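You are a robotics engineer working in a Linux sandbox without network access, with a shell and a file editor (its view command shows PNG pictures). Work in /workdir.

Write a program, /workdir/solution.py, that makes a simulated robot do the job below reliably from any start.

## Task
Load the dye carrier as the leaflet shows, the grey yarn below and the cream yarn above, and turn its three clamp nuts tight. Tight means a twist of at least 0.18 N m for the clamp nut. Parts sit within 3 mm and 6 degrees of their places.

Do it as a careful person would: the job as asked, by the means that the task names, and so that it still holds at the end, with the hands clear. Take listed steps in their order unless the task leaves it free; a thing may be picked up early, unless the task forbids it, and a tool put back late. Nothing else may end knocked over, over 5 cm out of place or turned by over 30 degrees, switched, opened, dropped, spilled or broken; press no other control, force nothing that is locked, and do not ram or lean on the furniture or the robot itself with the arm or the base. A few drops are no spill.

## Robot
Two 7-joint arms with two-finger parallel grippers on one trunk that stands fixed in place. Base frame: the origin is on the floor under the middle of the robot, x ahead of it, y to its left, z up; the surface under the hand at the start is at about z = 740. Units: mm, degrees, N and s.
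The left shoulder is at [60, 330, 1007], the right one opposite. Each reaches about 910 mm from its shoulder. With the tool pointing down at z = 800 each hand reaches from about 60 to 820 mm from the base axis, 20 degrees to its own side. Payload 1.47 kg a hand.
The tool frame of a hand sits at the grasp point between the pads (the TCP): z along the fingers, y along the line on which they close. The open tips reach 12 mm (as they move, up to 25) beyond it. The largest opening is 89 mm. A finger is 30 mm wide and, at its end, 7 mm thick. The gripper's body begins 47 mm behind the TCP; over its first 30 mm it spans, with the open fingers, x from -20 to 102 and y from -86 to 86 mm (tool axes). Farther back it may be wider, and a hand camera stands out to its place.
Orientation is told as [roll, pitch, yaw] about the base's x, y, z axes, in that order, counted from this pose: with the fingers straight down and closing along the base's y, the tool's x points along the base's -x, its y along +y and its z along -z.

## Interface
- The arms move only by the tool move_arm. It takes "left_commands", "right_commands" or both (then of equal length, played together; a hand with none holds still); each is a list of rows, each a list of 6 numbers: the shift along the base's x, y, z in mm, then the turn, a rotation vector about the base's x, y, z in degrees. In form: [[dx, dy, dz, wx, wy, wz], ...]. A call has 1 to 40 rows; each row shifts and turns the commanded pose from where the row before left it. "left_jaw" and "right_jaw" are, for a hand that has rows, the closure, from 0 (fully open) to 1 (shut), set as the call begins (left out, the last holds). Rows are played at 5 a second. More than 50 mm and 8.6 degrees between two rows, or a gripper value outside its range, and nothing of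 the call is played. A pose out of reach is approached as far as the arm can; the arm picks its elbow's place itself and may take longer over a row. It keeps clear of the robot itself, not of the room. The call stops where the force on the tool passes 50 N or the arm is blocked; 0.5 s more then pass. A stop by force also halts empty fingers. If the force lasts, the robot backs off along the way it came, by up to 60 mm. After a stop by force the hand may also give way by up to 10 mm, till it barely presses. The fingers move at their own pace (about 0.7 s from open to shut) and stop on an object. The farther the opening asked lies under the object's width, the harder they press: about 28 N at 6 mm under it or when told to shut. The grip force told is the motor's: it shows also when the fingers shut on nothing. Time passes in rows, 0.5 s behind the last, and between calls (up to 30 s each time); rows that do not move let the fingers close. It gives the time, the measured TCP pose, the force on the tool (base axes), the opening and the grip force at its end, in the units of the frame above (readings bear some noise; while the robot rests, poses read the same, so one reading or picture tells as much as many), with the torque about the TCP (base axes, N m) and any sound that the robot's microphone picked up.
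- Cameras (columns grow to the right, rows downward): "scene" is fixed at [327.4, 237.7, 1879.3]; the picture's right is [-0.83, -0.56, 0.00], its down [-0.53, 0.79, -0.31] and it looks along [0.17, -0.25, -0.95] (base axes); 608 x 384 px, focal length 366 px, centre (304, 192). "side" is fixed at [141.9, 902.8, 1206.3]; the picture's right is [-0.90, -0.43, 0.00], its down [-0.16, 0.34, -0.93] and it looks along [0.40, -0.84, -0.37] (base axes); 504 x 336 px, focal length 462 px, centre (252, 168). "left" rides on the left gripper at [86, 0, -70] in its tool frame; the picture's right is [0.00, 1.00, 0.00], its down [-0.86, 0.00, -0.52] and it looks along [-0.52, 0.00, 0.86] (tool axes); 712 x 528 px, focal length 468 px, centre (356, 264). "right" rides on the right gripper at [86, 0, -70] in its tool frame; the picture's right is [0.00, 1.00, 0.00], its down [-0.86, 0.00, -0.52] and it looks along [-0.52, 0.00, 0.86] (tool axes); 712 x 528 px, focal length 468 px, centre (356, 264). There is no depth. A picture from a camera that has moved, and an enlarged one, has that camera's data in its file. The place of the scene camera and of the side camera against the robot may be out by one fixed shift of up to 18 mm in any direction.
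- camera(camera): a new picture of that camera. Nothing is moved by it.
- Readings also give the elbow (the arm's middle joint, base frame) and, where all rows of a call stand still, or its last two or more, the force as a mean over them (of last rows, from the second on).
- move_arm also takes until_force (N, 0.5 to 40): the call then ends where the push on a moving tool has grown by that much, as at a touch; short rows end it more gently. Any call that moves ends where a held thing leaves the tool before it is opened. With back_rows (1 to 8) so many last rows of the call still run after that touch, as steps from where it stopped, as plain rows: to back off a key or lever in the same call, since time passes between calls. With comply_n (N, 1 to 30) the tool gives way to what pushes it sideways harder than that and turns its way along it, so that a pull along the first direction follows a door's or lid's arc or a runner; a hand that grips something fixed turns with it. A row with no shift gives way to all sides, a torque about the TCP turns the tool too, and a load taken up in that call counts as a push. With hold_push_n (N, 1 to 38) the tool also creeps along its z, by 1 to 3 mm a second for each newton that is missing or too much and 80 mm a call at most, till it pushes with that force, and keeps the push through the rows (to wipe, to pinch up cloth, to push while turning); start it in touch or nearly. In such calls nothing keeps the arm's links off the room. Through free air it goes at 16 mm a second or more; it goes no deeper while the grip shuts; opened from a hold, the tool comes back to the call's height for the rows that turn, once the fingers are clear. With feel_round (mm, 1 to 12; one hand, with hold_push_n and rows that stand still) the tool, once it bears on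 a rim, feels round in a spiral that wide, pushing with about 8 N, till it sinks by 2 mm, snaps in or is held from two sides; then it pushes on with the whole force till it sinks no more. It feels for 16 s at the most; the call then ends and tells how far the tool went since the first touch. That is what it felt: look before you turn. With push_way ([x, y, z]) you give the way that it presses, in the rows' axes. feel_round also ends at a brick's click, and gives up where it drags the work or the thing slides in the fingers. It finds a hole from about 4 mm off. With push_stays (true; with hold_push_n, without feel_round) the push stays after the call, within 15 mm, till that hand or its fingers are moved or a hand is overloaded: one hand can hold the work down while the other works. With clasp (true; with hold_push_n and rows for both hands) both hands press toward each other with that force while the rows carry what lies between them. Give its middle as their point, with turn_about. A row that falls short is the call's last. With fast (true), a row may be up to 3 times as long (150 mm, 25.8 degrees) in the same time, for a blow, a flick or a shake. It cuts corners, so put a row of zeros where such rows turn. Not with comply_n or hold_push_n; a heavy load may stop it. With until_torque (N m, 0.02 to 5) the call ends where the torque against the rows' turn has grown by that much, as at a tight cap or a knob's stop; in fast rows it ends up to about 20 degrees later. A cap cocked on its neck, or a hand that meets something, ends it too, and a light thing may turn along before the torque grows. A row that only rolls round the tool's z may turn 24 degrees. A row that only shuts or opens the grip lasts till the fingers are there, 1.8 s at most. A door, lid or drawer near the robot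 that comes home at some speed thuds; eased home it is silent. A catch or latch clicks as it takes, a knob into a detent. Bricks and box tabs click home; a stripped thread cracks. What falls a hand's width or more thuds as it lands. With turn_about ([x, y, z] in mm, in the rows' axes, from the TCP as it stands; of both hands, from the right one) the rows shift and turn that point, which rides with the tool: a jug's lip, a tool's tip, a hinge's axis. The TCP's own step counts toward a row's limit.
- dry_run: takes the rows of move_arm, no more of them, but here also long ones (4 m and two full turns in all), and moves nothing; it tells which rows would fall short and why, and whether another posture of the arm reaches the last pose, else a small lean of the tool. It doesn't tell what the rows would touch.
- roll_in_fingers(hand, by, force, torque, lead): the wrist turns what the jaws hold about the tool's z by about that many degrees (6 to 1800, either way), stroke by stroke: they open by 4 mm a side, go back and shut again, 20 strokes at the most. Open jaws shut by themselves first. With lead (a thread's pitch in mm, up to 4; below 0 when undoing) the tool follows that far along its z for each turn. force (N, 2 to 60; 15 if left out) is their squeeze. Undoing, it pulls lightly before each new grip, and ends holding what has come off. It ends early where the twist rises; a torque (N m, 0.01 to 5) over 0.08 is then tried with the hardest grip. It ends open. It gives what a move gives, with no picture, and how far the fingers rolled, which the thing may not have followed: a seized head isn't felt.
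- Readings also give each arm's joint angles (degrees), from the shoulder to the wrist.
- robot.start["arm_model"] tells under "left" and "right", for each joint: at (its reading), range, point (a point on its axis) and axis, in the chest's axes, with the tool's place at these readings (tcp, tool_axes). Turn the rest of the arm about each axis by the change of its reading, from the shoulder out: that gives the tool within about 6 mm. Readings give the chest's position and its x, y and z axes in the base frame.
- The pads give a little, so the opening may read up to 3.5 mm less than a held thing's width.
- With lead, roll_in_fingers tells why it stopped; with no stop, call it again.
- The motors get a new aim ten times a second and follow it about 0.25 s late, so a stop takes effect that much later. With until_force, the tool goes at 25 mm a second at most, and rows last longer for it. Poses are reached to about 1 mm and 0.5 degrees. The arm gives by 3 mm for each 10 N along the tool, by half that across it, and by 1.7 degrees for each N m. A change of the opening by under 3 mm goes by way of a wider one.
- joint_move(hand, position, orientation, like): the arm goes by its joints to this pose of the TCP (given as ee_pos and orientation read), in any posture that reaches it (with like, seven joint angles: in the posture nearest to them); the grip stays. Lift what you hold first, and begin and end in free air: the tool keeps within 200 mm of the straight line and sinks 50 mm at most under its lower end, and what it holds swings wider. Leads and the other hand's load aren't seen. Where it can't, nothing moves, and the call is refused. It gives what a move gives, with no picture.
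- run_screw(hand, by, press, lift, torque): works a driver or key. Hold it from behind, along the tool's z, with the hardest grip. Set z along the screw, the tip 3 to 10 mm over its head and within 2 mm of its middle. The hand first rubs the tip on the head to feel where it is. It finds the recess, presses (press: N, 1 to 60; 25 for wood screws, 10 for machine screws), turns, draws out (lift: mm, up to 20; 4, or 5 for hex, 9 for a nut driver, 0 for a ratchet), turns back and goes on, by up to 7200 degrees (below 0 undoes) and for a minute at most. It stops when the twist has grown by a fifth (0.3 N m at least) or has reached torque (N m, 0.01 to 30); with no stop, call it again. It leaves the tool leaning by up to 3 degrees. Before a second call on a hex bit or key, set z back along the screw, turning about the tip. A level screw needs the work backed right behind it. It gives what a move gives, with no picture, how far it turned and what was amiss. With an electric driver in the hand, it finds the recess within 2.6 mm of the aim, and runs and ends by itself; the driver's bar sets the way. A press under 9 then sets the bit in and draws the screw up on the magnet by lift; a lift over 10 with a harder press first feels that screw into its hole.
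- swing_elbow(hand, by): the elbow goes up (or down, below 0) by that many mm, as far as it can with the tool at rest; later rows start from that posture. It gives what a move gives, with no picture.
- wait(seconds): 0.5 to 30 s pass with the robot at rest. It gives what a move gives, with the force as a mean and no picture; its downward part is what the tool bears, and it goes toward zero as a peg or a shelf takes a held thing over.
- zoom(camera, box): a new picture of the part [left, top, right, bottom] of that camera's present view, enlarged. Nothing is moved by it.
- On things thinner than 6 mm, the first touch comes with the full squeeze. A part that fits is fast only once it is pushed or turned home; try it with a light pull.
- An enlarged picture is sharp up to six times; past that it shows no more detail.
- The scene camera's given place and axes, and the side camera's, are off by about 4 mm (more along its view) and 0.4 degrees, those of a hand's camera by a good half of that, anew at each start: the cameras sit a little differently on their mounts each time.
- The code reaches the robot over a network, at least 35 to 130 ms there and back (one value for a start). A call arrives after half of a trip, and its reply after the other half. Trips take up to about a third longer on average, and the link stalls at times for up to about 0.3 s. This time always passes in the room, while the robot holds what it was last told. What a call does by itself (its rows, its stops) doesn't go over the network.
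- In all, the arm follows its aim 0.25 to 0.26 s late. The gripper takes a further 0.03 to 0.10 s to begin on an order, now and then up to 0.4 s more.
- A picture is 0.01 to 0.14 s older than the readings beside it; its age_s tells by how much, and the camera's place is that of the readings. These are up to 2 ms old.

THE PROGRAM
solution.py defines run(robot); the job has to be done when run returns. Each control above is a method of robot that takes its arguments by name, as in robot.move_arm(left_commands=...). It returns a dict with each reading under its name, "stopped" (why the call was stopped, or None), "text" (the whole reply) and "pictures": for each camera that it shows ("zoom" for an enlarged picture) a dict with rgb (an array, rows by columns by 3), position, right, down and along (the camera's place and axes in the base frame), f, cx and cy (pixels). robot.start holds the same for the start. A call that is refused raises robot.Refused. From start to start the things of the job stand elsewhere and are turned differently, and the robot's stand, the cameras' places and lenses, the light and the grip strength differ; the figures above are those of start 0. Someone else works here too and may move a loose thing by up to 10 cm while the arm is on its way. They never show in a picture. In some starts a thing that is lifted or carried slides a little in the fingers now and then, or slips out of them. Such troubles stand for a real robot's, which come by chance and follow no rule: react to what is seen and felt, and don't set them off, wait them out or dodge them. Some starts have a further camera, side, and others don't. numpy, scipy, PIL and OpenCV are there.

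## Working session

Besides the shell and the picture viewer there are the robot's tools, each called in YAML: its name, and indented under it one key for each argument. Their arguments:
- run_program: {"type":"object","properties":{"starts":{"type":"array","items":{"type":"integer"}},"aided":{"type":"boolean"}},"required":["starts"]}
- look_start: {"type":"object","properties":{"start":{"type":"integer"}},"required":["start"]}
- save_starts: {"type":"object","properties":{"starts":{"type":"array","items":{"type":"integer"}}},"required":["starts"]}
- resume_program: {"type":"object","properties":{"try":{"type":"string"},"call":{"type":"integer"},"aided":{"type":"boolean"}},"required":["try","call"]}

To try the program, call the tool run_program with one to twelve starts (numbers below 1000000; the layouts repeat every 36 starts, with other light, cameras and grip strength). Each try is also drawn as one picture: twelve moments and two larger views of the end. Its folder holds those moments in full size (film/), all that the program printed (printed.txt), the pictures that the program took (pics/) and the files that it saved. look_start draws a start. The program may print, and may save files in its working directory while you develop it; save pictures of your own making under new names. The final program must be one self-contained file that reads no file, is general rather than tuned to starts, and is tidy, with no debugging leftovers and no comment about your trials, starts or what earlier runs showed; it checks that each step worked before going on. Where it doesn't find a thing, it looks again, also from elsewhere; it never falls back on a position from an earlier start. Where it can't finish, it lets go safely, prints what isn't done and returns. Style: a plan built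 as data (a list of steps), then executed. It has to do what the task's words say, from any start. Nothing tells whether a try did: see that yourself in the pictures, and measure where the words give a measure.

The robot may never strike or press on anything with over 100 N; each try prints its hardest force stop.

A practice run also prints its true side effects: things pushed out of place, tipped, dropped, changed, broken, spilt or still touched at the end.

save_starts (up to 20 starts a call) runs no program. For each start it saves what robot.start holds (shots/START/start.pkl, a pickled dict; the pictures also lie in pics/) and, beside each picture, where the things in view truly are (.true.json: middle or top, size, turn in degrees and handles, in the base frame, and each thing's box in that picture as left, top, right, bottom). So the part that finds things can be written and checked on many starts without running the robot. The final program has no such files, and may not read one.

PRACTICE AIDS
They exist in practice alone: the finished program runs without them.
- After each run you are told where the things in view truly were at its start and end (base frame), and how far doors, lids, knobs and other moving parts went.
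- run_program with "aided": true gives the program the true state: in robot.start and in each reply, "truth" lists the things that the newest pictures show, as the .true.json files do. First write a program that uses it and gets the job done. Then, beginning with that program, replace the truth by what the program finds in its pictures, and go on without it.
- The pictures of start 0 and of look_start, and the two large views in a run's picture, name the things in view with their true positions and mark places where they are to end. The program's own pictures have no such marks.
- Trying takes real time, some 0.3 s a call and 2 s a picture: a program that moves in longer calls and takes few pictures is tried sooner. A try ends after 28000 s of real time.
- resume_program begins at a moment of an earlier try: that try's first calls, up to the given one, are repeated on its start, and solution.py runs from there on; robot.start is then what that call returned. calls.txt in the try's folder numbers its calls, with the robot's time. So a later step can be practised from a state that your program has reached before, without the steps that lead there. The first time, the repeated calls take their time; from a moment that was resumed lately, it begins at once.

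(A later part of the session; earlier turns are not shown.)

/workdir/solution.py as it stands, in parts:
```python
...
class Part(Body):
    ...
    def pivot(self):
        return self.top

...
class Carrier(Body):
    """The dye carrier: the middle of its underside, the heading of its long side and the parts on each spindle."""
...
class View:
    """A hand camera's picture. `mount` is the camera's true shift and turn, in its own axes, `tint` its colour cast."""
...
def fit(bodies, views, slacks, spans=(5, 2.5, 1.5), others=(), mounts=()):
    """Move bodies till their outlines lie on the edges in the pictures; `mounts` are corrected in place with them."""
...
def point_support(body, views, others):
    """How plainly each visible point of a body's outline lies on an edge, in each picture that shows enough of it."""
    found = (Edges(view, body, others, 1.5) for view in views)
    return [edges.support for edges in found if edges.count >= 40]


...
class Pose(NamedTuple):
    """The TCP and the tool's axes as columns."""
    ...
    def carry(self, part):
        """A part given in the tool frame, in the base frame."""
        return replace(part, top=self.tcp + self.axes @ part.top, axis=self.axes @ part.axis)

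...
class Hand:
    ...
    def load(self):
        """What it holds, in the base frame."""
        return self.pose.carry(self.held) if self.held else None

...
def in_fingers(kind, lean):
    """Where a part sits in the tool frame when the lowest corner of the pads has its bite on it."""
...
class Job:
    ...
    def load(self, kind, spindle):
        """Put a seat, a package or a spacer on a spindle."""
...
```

```bash
cd /workdir && python3 - <<'E'
import numpy as np, json, importlib.util, sys
from PIL import Image
spec=importlib.util.spec_from_file_location('S','solution.py'); S=importlib.util.module_from_spec(spec); sys.modules['S']=S; spec.loader.exec_module(S)
d='runs/041_start201/pics/'; m=np.zeros(6)
def view(n):
    j=json.load(open(d+n+'_right.json')); j['rgb']=np.array(Image.open(d+n+'_right.png').convert('RGB'))
    v=S.View(j,m,np.zeros(2),33); v.held=S.Pose(v.tcp,v.tool_axes).carry(S.in_fingers(S.SEAT,32)); return v
car=S.Carrier(np.array([603.5,135,740]),94.,[1,1,0])
S.fit([car],[view(n) for n in ('195','201','210','186')],[S.STILL],(6,4,2.5,1.5),(),[m])
for pair in (('186','188'),('216','219'),('247','249'),('277','279')):
    vs=[view(n) for n in pair]; c,=S.fit([car],vs,[S.STANDING]); p=S.point_support(c,vs,())
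    print(pair,[len(v) for v in p],'old %.2f new %.2f'%(np.mean([v.mean() for v in p]),np.concatenate(p).mean()),c.pivot.round(1))
E
cp solution.py solution_042.py; rm -rf src_042; cp -r src src_042; diff solution_037.py solution.py | head -60
```

```text
('186', '188') [310, 43] old 0.45 new 0.59 [601.7 134.8 740. ]
('216', '219') [300, 42] old 0.46 new 0.58 [601.6 134.9 740. ]
('247', '249') [325, 41] old 0.48 new 0.59 [601.5 134.9 740. ]
('277', '279') [309, 41] old 0.47 new 0.57 [601.4 134.9 740. ]
473,474c473,474
< def support(body, views, others=()):
<     """The share of a body's visible outline that lies on edges, in each picture that shows enough of it."""
---
> def point_support(body, views, others):
>     """How plainly each visible point of a body's outline lies on an edge, in each picture that shows enough of it."""
476c476,481
<     return [edges.support.mean() for edges in found if edges.count >= 40]
---
>     return [edges.support for edges in found if edges.count >= 40]
> 
> 
> def support(body, views, others=()):
>     """The share of a body's visible outline that lies on edges, picture by picture."""
>     return [values.mean() for values in point_support(body, views, others)]
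1436,1437c1441,1445
<         trust, carrier = fitted(self.bench.carrier, views, STANDING, (5, 2.5, 1.5), [*self.bench.parts, *hiding])
<         if trust < 0.5:
---
>         """Correct the carrier's place by pictures, each of which counts by how much of its outline it shows."""
>         others = [*self.bench.parts, *hiding]
>         carrier, = fit([self.bench.carrier], views, [STANDING], others=others)
>         borne_out = [value for values in point_support(carrier, views, others) for value in values]
>         if np.mean(borne_out or 0) < 0.5:
1650,1651d1657
<         elif hand.held and (self.troubles % 3 == 0 or hand.held.kind not in LAYERS):
<             self.put_aside(hand)
1654a1661,1662
>         if hand.held and (self.troubles % 3 == 0 or hand.held.kind not in LAYERS):
>             self.put_aside(hand)
```

run_program:
  starts: [230,231,232,233,234,235,236,237,238,239,240,241]

```text
start 230: the program ran to its end; ended at 1361 s after 779 calls; force stops 0; side effects: none; picture: runs/042_start230/film.png
truly, at the start (base frame, mm): dye carrier middle [564.0, -80.0, 809.0], turned -77.0 degrees; grey yarn package middle [577.0, 239.0, 770.0], turned -24.0 degrees; grey yarn package middle [655.0, 125.0, 761.0], turned -6.0 degrees; grey yarn package middle [357.0, 248.0, 770.0], turned -155.0 degrees; cream yarn package middle [385.0, 77.0, 761.0], turned 170.0 degrees; cream yarn package middle [465.0, 174.0, 770.0], turned 106.0 degrees; cream yarn package middle [536.0, 399.0, 761.0], turned -7.0 degrees; steel seat middle [602.0, -362.0, 755.0], turned -1.0 degrees; red spacer middle [441.0, -579.0, 744.0], turned 162.0 degrees; steel seat middle [511.0, -424.0, 755.0], turned 136.0 degrees; red spacer middle [694.0, -570.0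, 744.0], turned 98.0 degrees; steel seat middle [634.0, -302.0, 755.0], turned 165.0 degrees; red spacer middle [325.0, -464.0, 744.0], turned 24.0 degrees; clamp nut middle [514.0, -553.0, 750.0], turned 85.0 degrees; clamp nut middle [512.0, -268.0, 759.0], turned 45.0 degrees; clamp nut middle [435.0, -271.0, 759.0], turned -22.0 degrees
truly, at the end (base frame, mm): dye carrier middle [564.0, -80.0, 809.0], turned -77.0 degrees; grey yarn package middle [565.0, -80.0, 798.0], turned -59.0 degrees; grey yarn package middle [545.0, 2.0, 798.0], turned 0.0 degrees; grey yarn package middle [584.0, -163.0, 798.0], turned 160.0 degrees; cream yarn package middle [584.0, -163.0, 849.0], turned 136.0 degrees; cream yarn package middle [565.0, -80.0, 849.0], turned 87.0 degrees; cream yarn package middle [545.0, 2.0, 849.0], turned -48.0 degrees; steel seat middle [564.0, -80.0, 770.0], turned 34.0 degrees; red spacer middle [564.0, -80.0, 823.0], turned -144.0 degrees; steel seat middle [545.0, 2.0, 770.0], turned 174.0 degrees; red spacer middle [545.0, 2.0, 823.0], turned 152.0 degrees; steel seat middle [583.0, -162.0, 770.0], turned 167.0 degrees; red spacer middle [584.0, -163.0, 823.0], turned -152.0 degrees; clamp nut middle [564.0, -80.0, 880.0], turned -37.0 degrees; clamp nut middle [545.0, 3.0, 880.0], turned -97.0 degrees; clamp nut middle [583.0, -163.0, 880.0], turned 177.0 degrees
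Nut 1 is tight at 0.33 N m.
Nut 2 is tight at 0.31 N m.
Nut 3 is tight at 0.34 N m.
Done.

start 231: the program ran to its end; ended at 1481 s after 804 calls; force stops 0; side effects: none; picture: runs/042_start231/film.png
truly, at the start (base frame, mm): dye carrier middle [553.0, 57.0, 809.0], turned -85.0 degrees; grey yarn package middle [674.0, 338.0, 770.0], turned 73.0 degrees; grey yarn package middle [691.0, 167.0, 761.0], turned 113.0 degrees; grey yarn package middle [443.0, 213.0, 761.0], turned -91.0 degrees; cream yarn package middle [752.0, 336.0, 761.0], turned -92.0 degrees; cream yarn package middle [373.0, 358.0, 765.0], turned 156.0 degrees; cream yarn package middle [401.0, 573.0, 761.0], turned -78.0 degrees; steel seat middle [670.0, 37.0, 746.0], turned 132.0 degrees; red spacer middle [383.0, -349.0, 750.0], turned 147.0 degrees; steel seat middle [385.0, -162.0, 753.0], turned -55.0 degrees; red spacer middle [510.0, -189.0, 753.0], turned -75.0 degrees; steel seat middle [434.0, 38.0, 746.0], turned -91.0 degrees; red spacer middle [525.0, -379.0, 750.0], turned 94.0 degrees; clamp nut middle [763.0, 54.0, 750.0], turned -66.0 degrees; clamp nut middle [833.0, -154.0, 750.0], turned -35.0 degrees; clamp nut middle [657.0, -375.0, 756.0], turned 95.0 degrees
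truly, at the end (base frame, mm): dye carrier middle [553.0, 57.0, 809.0], turned -85.0 degrees; grey yarn package middle [553.0, 58.0, 798.0], turned 44.0 degrees; grey yarn package middle [559.0, -28.0, 798.0], turned 96.0 degrees; grey yarn package middle [547.0, 141.0, 798.0], turned -150.0 degrees; cream yarn package middle [559.0, -27.0, 849.0], turned -142.0 degrees; cream yarn package middle [554.0, 58.0, 849.0], turned -15.0 degrees; cream yarn package middle [546.0, 142.0, 849.0], turned -128.0 degrees; steel seat middle [553.0, 57.0, 770.0], turned 114.0 degrees; red spacer middle [547.0, 141.0, 823.0], turned -30.0 degrees; steel seat middle [547.0, 141.0, 770.0], turned 41.0 degrees; red spacer middle [554.0, 57.0, 823.0], turned -41.0 degrees; steel seat middle [560.0, -28.0, 770.0], turned -114.0 degrees; red spacer middle [560.0, -28.0, 823.0], turned -175.0 degrees; clamp nut middle [546.0, 142.0, 880.0], turned 130.0 degrees; clamp nut middle [560.0, -28.0, 880.0], turned 107.0 degrees; clamp nut middle [553.0, 57.0, 880.0], turned 13.0 degrees
Trouble with "put a steel seat on spindle 3": the left hand was stopped: stopped in row 6 (left hand): the held thing left the tool; the commanded pose is now the measured one
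Trouble with "put a grey yarn package on spindle 1": the right hand was stopped: stopped in row 15 (right hand): the held thing left the tool; the commanded pose is now the measured one
Trouble with "put a cream yarn package on spindle 2": the cream yarn package has slid in the fingers
Nut 1 is tight at 0.30 N m.
Nut 2 is tight at 0.31 N m.
Trouble with "put a clamp nut on spindle 3": the fingers did not close on the clamp nut
Nut 3 is tight at 0.30 N m.
Done.

start 232: the program ran to its end; ended at 1388 s after 758 calls; force stops 0; side effects: none; picture: runs/042_start232/film.png
truly, at the start (base frame, mm): dye carrier middle [561.0, 158.0, 809.0], turned 11.0 degrees; grey yarn package middle [461.0, 650.0, 761.0], turned -35.0 degrees; grey yarn package middle [630.0, 639.0, 761.0], turned -107.0 degrees; grey yarn package middle [421.0, 304.0, 761.0], turned 138.0 degrees; cream yarn package middle [592.0, 281.0, 761.0], turned -13.0 degrees; cream yarn package middle [673.0, 307.0, 761.0], turned -172.0 degrees; cream yarn package middle [550.0, 513.0, 770.0], turned -31.0 degrees; steel seat middle [715.0, -114.0, 746.0], turned 9.0 degrees; red spacer middle [547.0, -152.0, 753.0], turned 23.0 degrees; steel seat middle [552.0, 41.0, 746.0], turned -54.0 degrees; red spacer middle [405.0, 13.0, 744.0], turned 48.0 degrees; steel seat middle [548.0, -406.0, 746.0], turned 59.0 degrees; red spacer middle [649.0, -360.0, 744.0], turned -5.0 degrees; clamp nut middle [652.0, 27.0, 750.0], turned 152.0 degrees; clamp nut middle [736.0, 53.0, 750.0], turned -85.0 degrees; clamp nut middle [653.0, -296.0, 759.0], turned 93.0 degrees
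truly, at the end (base frame, mm): dye carrier middle [560.0, 160.0, 809.0], turned 13.0 degrees; grey yarn package middle [643.0, 178.0, 798.0], turned -88.0 degrees; grey yarn package middle [477.0, 141.0, 798.0], turned -161.0 degrees; grey yarn package middle [559.0, 160.0, 798.0], turned 121.0 degrees; cream yarn package middle [477.0, 141.0, 849.0], turned -44.0 degrees; cream yarn package middle [643.0, 179.0, 849.0], turned 175.0 degrees; cream yarn package middle [560.0, 160.0, 849.0], turned -68.0 degrees; steel seat middle [560.0, 160.0, 770.0], turned 48.0 degrees; red spacer middle [560.0, 160.0, 823.0], turned 58.0 degrees; steel seat middle [643.0, 178.0, 770.0], turned -37.0 degrees; red spacer middle [643.0, 178.0, 823.0], turned 83.0 degrees; steel seat middle [478.0, 141.0, 770.0], turned 121.0 degrees; red spacer middle [477.0, 141.0, 823.0], turned -20.0 degrees; clamp nut middle [560.0, 160.0, 880.0], turned -14.0 degrees; clamp nut middle [643.0, 179.0, 880.0], turned 112.0 degrees; clamp nut middle [477.0, 141.0, 880.0], turned -20.0 degrees
Trouble with "put a steel seat on spindle 2": the fingers did not close on the steel seat
Trouble with "put a grey yarn package on spindle 2": the grey yarn package has slid in the fingers
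Trouble with "put a cream yarn package on spindle 1": the cream yarn package has slid in the fingers
Nut 1 is tight at 0.30 N m.
Nut 2 is tight at 0.38 N m.
Nut 3 is tight at 0.33 N m.
Done.

start 233: the program ran to its end; ended at 1372 s after 714 calls; force stops 0; side effects: none; picture: runs/042_start233/film.png
truly, at the start (base frame, mm): dye carrier middle [596.0, 129.0, 809.0], turned -95.0 degrees; grey yarn package middle [639.0, 403.0, 770.0], turned -175.0 degrees; grey yarn package middle [433.0, 551.0, 761.0], turned -179.0 degrees; grey yarn package middle [383.0, 278.0, 766.0], turned -133.0 degrees; cream yarn package middle [537.0, 367.0, 770.0], turned 4.0 degrees; cream yarn package middle [712.0, 119.0, 761.0], turned -83.0 degrees; cream yarn package middle [481.0, 191.0, 761.0], turned -134.0 degrees; steel seat middle [536.0, -209.0, 755.0], turned 180.0 degrees; red spacer middle [429.0, 59.0, 744.0], turned -2.0 degrees; steel seat middle [756.0, -145.0, 746.0], turned 78.0 degrees; red spacer middle [707.0, 7.0, 744.0], turned 65.0 degrees; steel seat middle [720.0, -222.0, 746.0], turned -163.0 degrees; red spacer middle [581.0, -297.0, 753.0], turned -117.0 degrees; clamp nut middle [591.0, -67.0, 750.0], turned -107.0 degrees; clamp nut middle [481.0, -10.0, 750.0], turned -85.0 degrees; clamp nut middle [389.0, -117.0, 756.0], turned 104.0 degrees
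truly, at the end (base frame, mm): dye carrier middle [595.0, 130.0, 809.0], turned -95.0 degrees; grey yarn package middle [594.0, 130.0, 798.0], turned 158.0 degrees; grey yarn package middle [602.0, 215.0, 798.0], turned 149.0 degrees; grey yarn package middle [586.0, 45.0, 798.0], turned -164.0 degrees; cream yarn package middle [594.0, 130.0, 849.0], turned -11.0 degrees; cream yarn package middle [602.0, 215.0, 849.0], turned -87.0 degrees; cream yarn package middle [586.0, 45.0, 849.0], turned -153.0 degrees; steel seat middle [602.0, 214.0, 770.0], turned -151.0 degrees; red spacer middle [595.0, 130.0, 823.0], turned 20.0 degrees; steel seat middle [594.0, 129.0, 770.0], turned 134.0 degrees; red spacer middle [602.0, 214.0, 823.0], turned 74.0 degrees; steel seat middle [587.0, 45.0, 770.0], turned -156.0 degrees; red spacer middle [586.0, 45.0, 823.0], turned -87.0 degrees; clamp nut middle [587.0, 45.0, 880.0], turned 91.0 degrees; clamp nut middle [595.0, 130.0, 880.0], turned 125.0 degrees; clamp nut middle [603.0, 214.0, 880.0], turned -26.0 degrees
Trouble with "put a grey yarn package on spindle 2": a grey yarn package is not where it was
Nut 1 is tight at 0.37 N m.
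Nut 2 is tight at 0.32 N m.
Nut 3 is tight at 0.32 N m.
Done.

start 234: the program ran to its end; ended at 1478 s after 804 calls; force stops 0; side effects: none; picture: runs/042_start234/film.png
truly, at the start (base frame, mm): dye carrier middle [678.0, 165.0, 809.0], turned -2.0 degrees; grey yarn package middle [794.0, 471.0, 761.0], turned -58.0 degrees; grey yarn package middle [499.0, 280.0, 761.0], turned -126.0 degrees; grey yarn package middle [601.0, 283.0, 761.0], turned 32.0 degrees; cream yarn package middle [423.0, 463.0, 766.0], turned 12.0 degrees; cream yarn package middle [530.0, 588.0, 767.0], turned 52.0 degrees; cream yarn package middle [453.0, 142.0, 761.0], turned 137.0 degrees; steel seat middle [818.0, -214.0, 746.0], turned 0.0 degrees; red spacer middle [452.0, -28.0, 744.0], turned -29.0 degrees; steel seat middle [716.0, -344.0, 746.0], turned 174.0 degrees; red spacer middle [524.0, -264.0, 753.0], turned 2.0 degrees; steel seat middle [530.0, 61.0, 746.0], turned 177.0 degrees; red spacer middle [410.0, -327.0, 744.0], turned -174.0 degrees; clamp nut middle [664.0, 62.0, 750.0], turned 160.0 degrees; clamp nut middle [604.0, -18.0, 750.0], turned -39.0 degrees; clamp nut middle [769.0, 55.0, 750.0], turned 58.0 degrees
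truly, at the end (base frame, mm): dye carrier middle [678.0, 166.0, 809.0], turned -2.0 degrees; grey yarn package middle [764.0, 162.0, 798.0], turned -87.0 degrees; grey yarn package middle [594.0, 170.0, 798.0], turned -128.0 degrees; grey yarn package middle [678.0, 167.0, 798.0], turned 17.0 degrees; cream yarn package middle [678.0, 166.0, 849.0], turned -29.0 degrees; cream yarn package middle [763.0, 162.0, 849.0], turned 9.0 degrees; cream yarn package middle [594.0, 169.0, 849.0], turned 148.0 degrees; steel seat middle [593.0, 170.0, 770.0], turned 44.0 degrees; red spacer middle [679.0, 166.0, 823.0], turned 1.0 degrees; steel seat middle [679.0, 166.0, 770.0], turned -135.0 degrees; red spacer middle [763.0, 162.0, 823.0], turned 71.0 degrees; steel seat middle [763.0, 162.0, 770.0], turned -63.0 degrees; red spacer middle [594.0, 169.0, 823.0], turned -179.0 degrees; clamp nut middle [678.0, 166.0, 880.0], turned 17.0 degrees; clamp nut middle [594.0, 169.0, 880.0], turned 175.0 degrees; clamp nut middle [763.0, 163.0, 880.0], turned 147.0 degrees
Trouble with "put a steel seat on spindle 2": the right hand was stopped: stopped in row 6 (right hand): the held thing left the tool; the commanded pose is now the measured one
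Trouble with "put a steel seat on spindle 3": the fingers did not close on the steel seat
Trouble with "put a cream yarn package on spindle 1": the cream yarn package has slid in the fingers
Trouble with "put a cream yarn package on spindle 1": the cream yarn package has left the fingers
Nut 1 is tight at 0.37 N m.
Nut 2 is tight at 0.30 N m.
Nut 3 is tight at 0.32 N m.
Done.

start 235: the program ran to its end; ended at 1560 s after 838 calls; force stops 0; side effects: none; picture: runs/042_start235/film.png
truly, at the start (base frame, mm): dye carrier middle [498.0, 63.0, 809.0], turned 114.0 degrees; grey yarn package middle [543.0, 371.0, 770.0], turned 96.0 degrees; grey yarn package middle [672.0, 53.0, 761.0], turned -9.0 degrees; grey yarn package middle [693.0, 221.0, 761.0], turned -94.0 degrees; cream yarn package middle [510.0, 264.0, 761.0], turned 77.0 degrees; cream yarn package middle [412.0, 292.0, 761.0], turned -40.0 degrees; cream yarn package middle [727.0, 453.0, 766.0], turned 57.0 degrees; steel seat middle [636.0, 145.0, 746.0], turned -78.0 degrees; red spacer middle [485.0, -149.0, 753.0], turned -113.0 degrees; steel seat middle [389.0, -126.0, 755.0], turned -65.0 degrees; red spacer middle [689.0, -51.0, 744.0], turned 179.0 degrees; steel seat middle [439.0, -416.0, 746.0], turned 136.0 degrees; red spacer middle [660.0, -142.0, 753.0], turned 159.0 degrees; clamp nut middle [596.0, -290.0, 759.0], turned -133.0 degrees; clamp nut middle [617.0, -404.0, 750.0], turned 55.0 degrees; clamp nut middle [700.0, -300.0, 750.0], turned 26.0 degrees
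truly, at the end (base frame, mm): dye carrier middle [497.0, 63.0, 809.0], turned 114.0 degrees; grey yarn package middle [462.0, 139.0, 798.0], turned 66.0 degrees; grey yarn package middle [532.0, -15.0, 798.0], turned -16.0 degrees; grey yarn package middle [497.0, 62.0, 798.0], turned -112.0 degrees; cream yarn package middle [532.0, -15.0, 849.0], turned 59.0 degrees; cream yarn package middle [462.0, 140.0, 849.0], turned -57.0 degrees; cream yarn package middle [497.0, 62.0, 849.0], turned 16.0 degrees; steel seat middle [497.0, 62.0, 770.0], turned -108.0 degrees; red spacer middle [497.0, 62.0, 823.0], turned -96.0 degrees; steel seat middle [462.0, 140.0, 770.0], turned -59.0 degrees; red spacer middle [462.0, 140.0, 823.0], turned -159.0 degrees; steel seat middle [532.0, -16.0, 770.0], turned -159.0 degrees; red spacer middle [532.0, -16.0, 823.0], turned 176.0 degrees; clamp nut middle [463.0, 140.0, 880.0], turned 109.0 degrees; clamp nut middle [532.0, -15.0, 880.0], turned -56.0 degrees; clamp nut middle [497.0, 63.0, 880.0], turned -98.0 degrees
Trouble with "put a steel seat on spindle 1": the fingers did not close on the steel seat
Nut 1 is tight at 0.30 N m.
Nut 2 is tight at 0.32 N m.
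Nut 3 is tight at 0.33 N m.
Done.

start 236: the program ran to its end; ended at 1287 s after 671 calls; force stops 0; side effects: none; picture: runs/042_start236/film.png
truly, at the start (base frame, mm): dye carrier middle [581.0, 149.0, 809.0], turned -96.0 degrees; grey yarn package middle [724.0, 306.0, 761.0], turned -80.0 degrees; grey yarn package middle [450.0, 274.0, 761.0], turned -38.0 degrees; grey yarn package middle [597.0, 341.0, 767.0], turned -59.0 degrees; cream yarn package middle [654.0, 627.0, 761.0], turned 130.0 degrees; cream yarn package middle [452.0, 414.0, 770.0], turned -70.0 degrees; cream yarn package middle [643.0, 487.0, 770.0], turned 18.0 degrees; steel seat middle [440.0, -362.0, 746.0], turned -141.0 degrees; red spacer middle [441.0, 148.0, 744.0], turned 76.0 degrees; steel seat middle [470.0, 64.0, 746.0], turned 147.0 degrees; red spacer middle [727.0, -94.0, 744.0], turned 175.0 degrees; steel seat middle [637.0, -138.0, 755.0], turned 178.0 degrees; red spacer middle [522.0, -139.0, 753.0], turned -44.0 degrees; clamp nut middle [419.0, -27.0, 750.0], turned -167.0 degrees; clamp nut middle [574.0, -230.0, 759.0], turned -143.0 degrees; clamp nut middle [678.0, -23.0, 750.0], turned 80.0 degrees
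truly, at the end (base frame, mm): dye carrier middle [581.0, 149.0, 809.0], turned -96.0 degrees; grey yarn package middle [581.0, 148.0, 798.0], turned -61.0 degrees; grey yarn package middle [573.0, 64.0, 798.0], turned -56.0 degrees; grey yarn package middle [590.0, 234.0, 798.0], turned -98.0 degrees; cream yarn package middle [590.0, 233.0, 849.0], turned 91.0 degrees; cream yarn package middle [580.0, 149.0, 849.0], turned -96.0 degrees; cream yarn package middle [573.0, 64.0, 849.0], turned -24.0 degrees; steel seat middle [572.0, 64.0, 770.0], turned -102.0 degrees; red spacer middle [590.0, 234.0, 823.0], turned 86.0 degrees; steel seat middle [590.0, 233.0, 770.0], turned 158.0 degrees; red spacer middle [573.0, 64.0, 823.0], turned 172.0 degrees; steel seat middle [581.0, 149.0, 770.0], turned -168.0 degrees; red spacer middle [581.0, 149.0, 823.0], turned -11.0 degrees; clamp nut middle [589.0, 233.0, 880.0], turned 66.0 degrees; clamp nut middle [572.0, 64.0, 880.0], turned 79.0 degrees; clamp nut middle [581.0, 149.0, 880.0], turned -79.0 degrees
Nut 1 is tight at 0.30 N m.
Nut 2 is tight at 0.31 N m.
Nut 3 is tight at 0.30 N m.
Done.

start 237: the program ran to its end; ended at 1368 s after 725 calls; force stops 0; side effects: none; picture: runs/042_start237/film.png
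truly, at the start (base frame, mm): dye carrier middle [603.0, 135.0, 809.0], turned -86.0 degrees; grey yarn package middle [646.0, 442.0, 770.0], turned 10.0 degrees; grey yarn package middle [486.0, 281.0, 761.0], turned 107.0 degrees; grey yarn package middle [464.0, 520.0, 770.0], turned -112.0 degrees; cream yarn package middle [568.0, 521.0, 770.0], turned 34.0 degrees; cream yarn package middle [596.0, 627.0, 761.0], turned 61.0 degrees; cream yarn package middle [633.0, 313.0, 761.0], turned 7.0 degrees; steel seat middle [640.0, -345.0, 746.0], turned 152.0 degrees; red spacer middle [502.0, 186.0, 744.0], turned -164.0 degrees; steel seat middle [686.0, -194.0, 755.0], turned -170.0 degrees; red spacer middle [709.0, 159.0, 744.0], turned -2.0 degrees; steel seat middle [647.0, -405.0, 746.0], turned 95.0 degrees; red spacer middle [621.0, -85.0, 753.0], turned -179.0 degrees; clamp nut middle [504.0, 22.0, 750.0], turned 158.0 degrees; clamp nut middle [430.0, 2.0, 750.0], turned 167.0 degrees; clamp nut middle [617.0, -262.0, 759.0], turned 104.0 degrees
truly, at the end (base frame, mm): dye carrier middle [603.0, 135.0, 809.0], turned -86.0 degrees; grey yarn package middle [610.0, 51.0, 798.0], turned -35.0 degrees; grey yarn package middle [597.0, 220.0, 798.0], turned 90.0 degrees; grey yarn package middle [603.0, 135.0, 798.0], turned -150.0 degrees; cream yarn package middle [610.0, 49.0, 849.0], turned -17.0 degrees; cream yarn package middle [604.0, 134.0, 849.0], turned 22.0 degrees; cream yarn package middle [598.0, 220.0, 849.0], turned -57.0 degrees; steel seat middle [604.0, 135.0, 770.0], turned -166.0 degrees; red spacer middle [598.0, 220.0, 823.0], turned -34.0 degrees; steel seat middle [597.0, 219.0, 770.0], turned -135.0 degrees; red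 spacer middle [604.0, 135.0, 823.0], turned -4.0 degrees; steel seat middle [610.0, 50.0, 770.0], turned -13.0 degrees; red spacer middle [610.0, 50.0, 823.0], turned -171.0 degrees; clamp nut middle [597.0, 220.0, 880.0], turned 16.0 degrees; clamp nut middle [603.0, 135.0, 880.0], turned 19.0 degrees; clamp nut middle [610.0, 50.0, 880.0], turned -39.0 degrees
Trouble with "put a steel seat on spindle 1": the right hand was stopped: stopped in row 4 (right hand): the held thing left the tool; the commanded pose is now the measured one
Nut 1 is tight at 0.32 N m.
Nut 2 is tight at 0.32 N m.
Nut 3 is tight at 0.31 N m.
Done.

start 238: the program ran to its end; ended at 1541 s after 781 calls; force stops 0; side effects: none; picture: runs/042_start238/film.png
truly, at the start (base frame, mm): dye carrier middle [593.0, 109.0, 809.0], turned -79.0 degrees; grey yarn package middle [804.0, 347.0, 761.0], turned 24.0 degrees; grey yarn package middle [465.0, 56.0, 761.0], turned 174.0 degrees; grey yarn package middle [728.0, 246.0, 761.0], turned -128.0 degrees; cream yarn package middle [581.0, 519.0, 761.0], turned 45.0 degrees; cream yarn package middle [495.0, 338.0, 770.0], turned -4.0 degrees; cream yarn package middle [416.0, 182.0, 761.0], turned -118.0 degrees; steel seat middle [408.0, -392.0, 755.0], turned -150.0 degrees; red spacer middle [842.0, -278.0, 744.0], turned -176.0 degrees; steel seat middle [567.0, -91.0, 746.0], turned -94.0 degrees; red spacer middle [754.0, -78.0, 744.0], turned -172.0 degrees; steel seat middle [620.0, -445.0, 746.0], turned 109.0 degrees; red spacer middle [416.0, -51.0, 744.0], turned -165.0 degrees; clamp nut middle [742.0, 81.0, 750.0], turned -52.0 degrees; clamp nut middle [627.0, -347.0, 759.0], turned 75.0 degrees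; clamp nut middle [750.0, -193.0, 750.0], turned 128.0 degrees
truly, at the end (base frame, mm): dye carrier middle [592.0, 110.0, 809.0], turned -79.0 degrees; grey yarn package middle [575.0, 193.0, 798.0], turned -26.0 degrees; grey yarn package middle [592.0, 110.0, 798.0], turned -180.0 degrees; grey yarn package middle [609.0, 26.0, 798.0], turned 178.0 degrees; cream yarn package middle [591.0, 110.0, 849.0], turned -9.0 degrees; cream yarn package middle [608.0, 26.0, 849.0], turned -34.0 degrees; cream yarn package middle [575.0, 193.0, 849.0], turned -110.0 degrees; steel seat middle [575.0, 193.0, 770.0], turned -9.0 degrees; red spacer middle [576.0, 193.0, 823.0], turned -130.0 degrees; steel seat middle [593.0, 109.0, 770.0], turned -77.0 degrees; red spacer middle [592.0, 110.0, 823.0], turned -176.0 degrees; steel seat middle [609.0, 26.0, 770.0], turned 174.0 degrees; red spacer middle [608.0, 26.0, 823.0], turned -146.0 degrees; clamp nut middle [576.0, 193.0, 880.0], turned 168.0 degrees; clamp nut middle [609.0, 26.0, 880.0], turned -56.0 degrees; clamp nut middle [592.0, 110.0, 880.0], turned -5.0 degrees
Trouble with "put a steel seat on spindle 1": the right hand was stopped: stopped in row 4 (right hand): the held thing left the tool; the commanded pose is now the measured one
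Trouble with "put a steel seat on spindle 3": a steel seat had fallen over
Trouble with "put a grey yarn package on spindle 3": the left hand was stopped: stopped in row 10 (left hand): the held thing left the tool; the commanded pose is now the measured one
Nut 1 is tight at 0.31 N m.
Nut 2 is tight at 0.30 N m.
Nut 3 is tight at 0.30 N m.
Done.

start 239: the program ran to its end; ended at 1352 s after 722 calls; force stops 0; side effects: none; picture: runs/042_start239/film.png
truly, at the start (base frame, mm): dye carrier middle [652.0, 42.0, 809.0], turned -95.0 degrees; grey yarn package middle [389.0, 374.0, 768.0], turned -166.0 degrees; grey yarn package middle [468.0, 490.0, 770.0], turned 171.0 degrees; grey yarn package middle [712.0, 572.0, 761.0], turned 112.0 degrees; cream yarn package middle [680.0, 367.0, 770.0], turned -176.0 degrees; cream yarn package middle [526.0, 300.0, 768.0], turned 139.0 degrees; cream yarn package middle [562.0, 217.0, 761.0], turned -95.0 degrees; steel seat middle [759.0, -211.0, 746.0], turned 19.0 degrees; red spacer middle [430.0, 128.0, 744.0], turned -171.0 degrees; steel seat middle [725.0, -358.0, 746.0], turned -126.0 degrees; red spacer middle [544.0, 5.0, 744.0], turned 34.0 degrees; steel seat middle [693.0, -259.0, 753.0], turned 19.0 degrees; red spacer middle [577.0, -308.0, 753.0], turned -94.0 degrees; clamp nut middle [522.0, -103.0, 758.0], turned 145.0 degrees; clamp nut middle [381.0, -34.0, 750.0], turned -124.0 degrees; clamp nut middle [661.0, -383.0, 750.0], turned 79.0 degrees
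truly, at the end (base frame, mm): dye carrier middle [652.0, 42.0, 809.0], turned -95.0 degrees; grey yarn package middle [645.0, -42.0, 798.0], turned 3.0 degrees; grey yarn package middle [651.0, 42.0, 798.0], turned 117.0 degrees; grey yarn package middle [659.0, 126.0, 798.0], turned 73.0 degrees; cream yarn package middle [652.0, 42.0, 849.0], turned 154.0 degrees; cream yarn package middle [659.0, 127.0, 849.0], turned 135.0 degrees; cream yarn package middle [645.0, -43.0, 849.0], turned -113.0 degrees; steel seat middle [652.0, 41.0, 770.0], turned 26.0 degrees; red spacer middle [659.0, 127.0, 823.0], turned -162.0 degrees; steel seat middle [645.0, -43.0, 770.0], turned -96.0 degrees; red spacer middle [652.0, 42.0, 823.0], turned 147.0 degrees; steel seat middle [659.0, 126.0, 770.0], turned 18.0 degrees; red spacer middle [645.0, -43.0, 823.0], turned -64.0 degrees; clamp nut middle [659.0, 126.0, 880.0], turned -5.0 degrees; clamp nut middle [652.0, 42.0, 880.0], turned 93.0 degrees; clamp nut middle [645.0, -43.0, 880.0], turned 13.0 degrees
Nut 1 is tight at 0.30 N m.
Nut 2 is tight at 0.33 N m.
Nut 3 is tight at 0.33 N m.
Done.

start 240: the program ran to its end; ended at 1375 s after 766 calls; force stops 0; side effects: none; picture: runs/042_start240/film.png
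truly, at the start (base frame, mm): dye carrier middle [629.0, 91.0, 809.0], turned -17.0 degrees; grey yarn package middle [840.0, 367.0, 761.0], turned 172.0 degrees; grey yarn package middle [719.0, 414.0, 770.0], turned -127.0 degrees; grey yarn package middle [582.0, 441.0, 770.0], turned 165.0 degrees; cream yarn package middle [590.0, 239.0, 768.0], turned 76.0 degrees; cream yarn package middle [828.0, 199.0, 761.0], turned -20.0 degrees; cream yarn package middle [490.0, 321.0, 770.0], turned 21.0 degrees; steel seat middle [827.0, -25.0, 746.0], turned 23.0 degrees; red spacer middle [606.0, -45.0, 744.0], turned 163.0 degrees; steel seat middle [538.0, -396.0, 755.0], turned 123.0 degrees; red spacer middle [737.0, -51.0, 744.0], turned -115.0 degrees; steel seat middle [749.0, -188.0, 755.0], turned 47.0 degrees; red spacer middle [565.0, -187.0, 753.0], turned 54.0 degrees; clamp nut middle [529.0, -62.0, 750.0], turned -179.0 degrees; clamp nut middle [600.0, -261.0, 759.0], turned -52.0 degrees; clamp nut middle [552.0, -474.0, 750.0], turned -46.0 degrees
truly, at the end (base frame, mm): dye carrier middle [629.0, 91.0, 809.0], turned -17.0 degrees; grey yarn package middle [710.0, 67.0, 798.0], turned 156.0 degrees; grey yarn package middle [548.0, 116.0, 798.0], turned -167.0 degrees; grey yarn package middle [629.0, 91.0, 798.0], turned 124.0 degrees; cream yarn package middle [547.0, 115.0, 849.0], turned 16.0 degrees; cream yarn package middle [709.0, 67.0, 849.0], turned -24.0 degrees; cream yarn package middle [629.0, 91.0, 849.0], turned -9.0 degrees; steel seat middle [710.0, 67.0, 770.0], turned 61.0 degrees; red spacer middle [710.0, 67.0, 823.0], turned -176.0 degrees; steel seat middle [629.0, 91.0, 770.0], turned -139.0 degrees; red spacer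 middle [629.0, 91.0, 823.0], turned -107.0 degrees; steel seat middle [548.0, 116.0, 770.0], turned 85.0 degrees; red spacer middle [547.0, 116.0, 823.0], turned 88.0 degrees; clamp nut middle [710.0, 67.0, 880.0], turned -34.0 degrees; clamp nut middle [547.0, 116.0, 880.0], turned 172.0 degrees; clamp nut middle [629.0, 91.0, 880.0], turned 145.0 degrees
Trouble with "put a steel seat on spindle 1": the steel seat has slid in the fingers
Trouble with "put a cream yarn package on spindle 3": a cream yarn package is not where it was
Nut 1 is tight at 0.31 N m.
Nut 2 is tight at 0.32 N m.
Nut 3 is tight at 0.34 N m.
Done.

start 241: the program ran to its end; ended at 1374 s after 744 calls; force stops 0; side effects: none; picture: runs/042_start241/film.png
truly, at the start (base frame, mm): dye carrier middle [593.0, 110.0, 809.0], turned -90.0 degrees; grey yarn package middle [535.0, 462.0, 770.0], turned -178.0 degrees; grey yarn package middle [745.0, 519.0, 770.0], turned -170.0 degrees; grey yarn package middle [618.0, 569.0, 761.0], turned -38.0 degrees; cream yarn package middle [481.0, 235.0, 761.0], turned 19.0 degrees; cream yarn package middle [781.0, 164.0, 761.0], turned 138.0 degrees; cream yarn package middle [514.0, 341.0, 770.0], turned 179.0 degrees; steel seat middle [817.0, 4.0, 746.0], turned -129.0 degrees; red spacer middle [591.0, -410.0, 744.0], turned 71.0 degrees; steel seat middle [716.0, -221.0, 755.0], turned 148.0 degrees; red spacer middle [502.0, -72.0, 744.0], turned 22.0 degrees; steel seat middle [800.0, -161.0, 751.0], turned -28.0 degrees; red spacer middle [498.0, -360.0, 750.0], turned -90.0 degrees; clamp nut middle [471.0, -172.0, 750.0], turned 168.0 degrees; clamp nut middle [668.0, -63.0, 750.0], turned -153.0 degrees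; clamp nut middle [771.0, -285.0, 759.0], turned -5.0 degrees
truly, at the end (base frame, mm): dye carrier middle [593.0, 110.0, 809.0], turned -90.0 degrees; grey yarn package middle [592.0, 195.0, 798.0], turned 153.0 degrees; grey yarn package middle [593.0, 25.0, 798.0], turned 147.0 degrees; grey yarn package middle [592.0, 109.0, 798.0], turned -78.0 degrees; cream yarn package middle [592.0, 110.0, 849.0], turned -23.0 degrees; cream yarn package middle [592.0, 24.0, 849.0], turned 120.0 degrees; cream yarn package middle [593.0, 195.0, 849.0], turned 95.0 degrees; steel seat middle [592.0, 110.0, 770.0], turned -130.0 degrees; red spacer middle [592.0, 110.0, 823.0], turned 127.0 degrees; steel seat middle [592.0, 25.0, 770.0], turned 171.0 degrees; red spacer middle [593.0, 195.0, 823.0], turned 60.0 degrees; steel seat middle [592.0, 195.0, 770.0], turned -21.0 degrees; red spacer middle [592.0, 25.0, 823.0], turned -75.0 degrees; clamp nut middle [593.0, 195.0, 880.0], turned 12.0 degrees; clamp nut middle [593.0, 110.0, 880.0], turned 20.0 degrees; clamp nut middle [592.0, 25.0, 880.0], turned -153.0 degrees
Trouble with "put a cream yarn package on spindle 3": the left hand was stopped: stopped in row 10 (left hand): the held thing left the tool; the commanded pose is now the measured one
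Nut 1 is tight at 0.35 N m.
Nut 2 is tight at 0.32 N m.
Nut 3 is tight at 0.37 N m.
Done.
```

```bash
cd /workdir && cmp solution.py solution_042.py && cmp solution.py runs/042_start241/solution.py && echo "solution.py is the version last tried"; wc -l solution.py; grep -nE "open\(|pickle|truth|TODO|imwrite" solution.py; grep -n "print(" solution.py; echo; cat runs/042_start*/printed.txt | sed -E 's/^Trouble with "[^"]*": //; s/(grey yarn package|cream yarn package|steel seat|clamp nut|red spacer)/PART/; s/.*(the held thing left the tool).*/\1/' | grep -v "^Nut" | sort | uniq -c; grep -h "^Nut" runs/042_start*/printed.txt | awk '{print $6}' | sort -n | sed -n '1p;$p'; grep -lE "left the (tool|fingers)" runs/042_start*/printed.txt
```

```text
solution.py is the version last tried
1777 solution.py
1729:        print(f'Nut {spindle + 1} is tight at {twist:.2f} N m.')
1767:            print(f'Trouble with "{step.what}": {trouble}')
1777:    print('Not done: ' + '; '.join(step.what for step in to_do) if to_do else 'Done.')

     12 Done.
      1 a PART had fallen over
      2 a PART is not where it was
      1 the PART has left the fingers
      5 the PART has slid in the fingers
      4 the fingers did not close on the PART
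      7 the held thing left the tool
0.30
0.38
runs/042_start231/printed.txt
runs/042_start234/printed.txt
runs/042_start237/printed.txt
runs/042_start238/printed.txt
runs/042_start241/printed.txt
```

View /workdir/runs/042_start238/film.png

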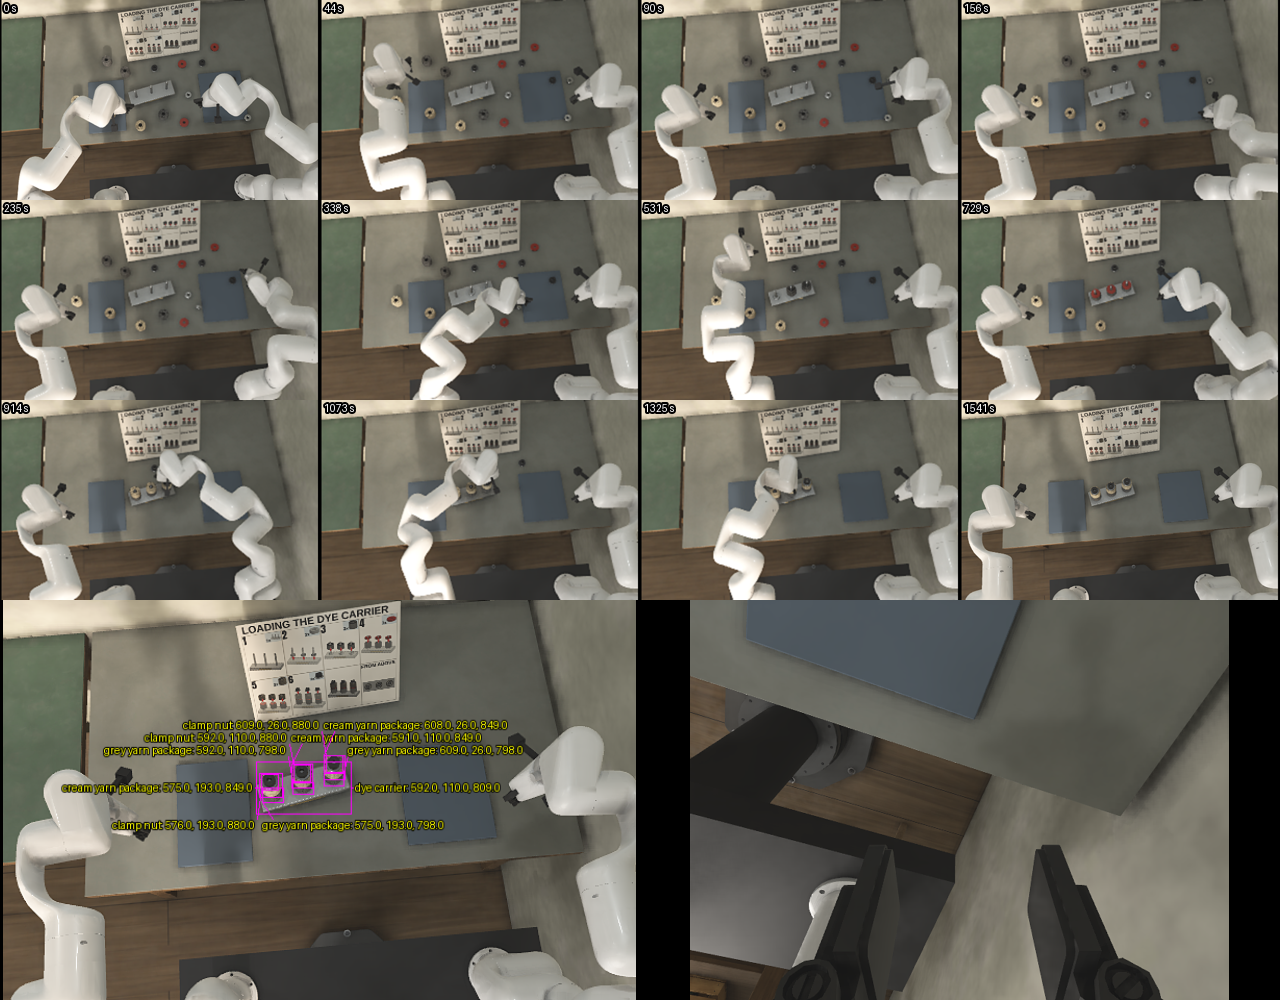

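```bash
cd /workdir && cmp solution.py solution_042.py && echo identical && python3 -m py_compile solution.py && echo compiles && wc -l solution.py && grep -nE "open\(|pickle|imread|imwrite|\.save\(|truth|json" solution.py; echo "grep rc: $?"
```

```text
identical
compiles
1777 solution.py
grep rc: 1
```

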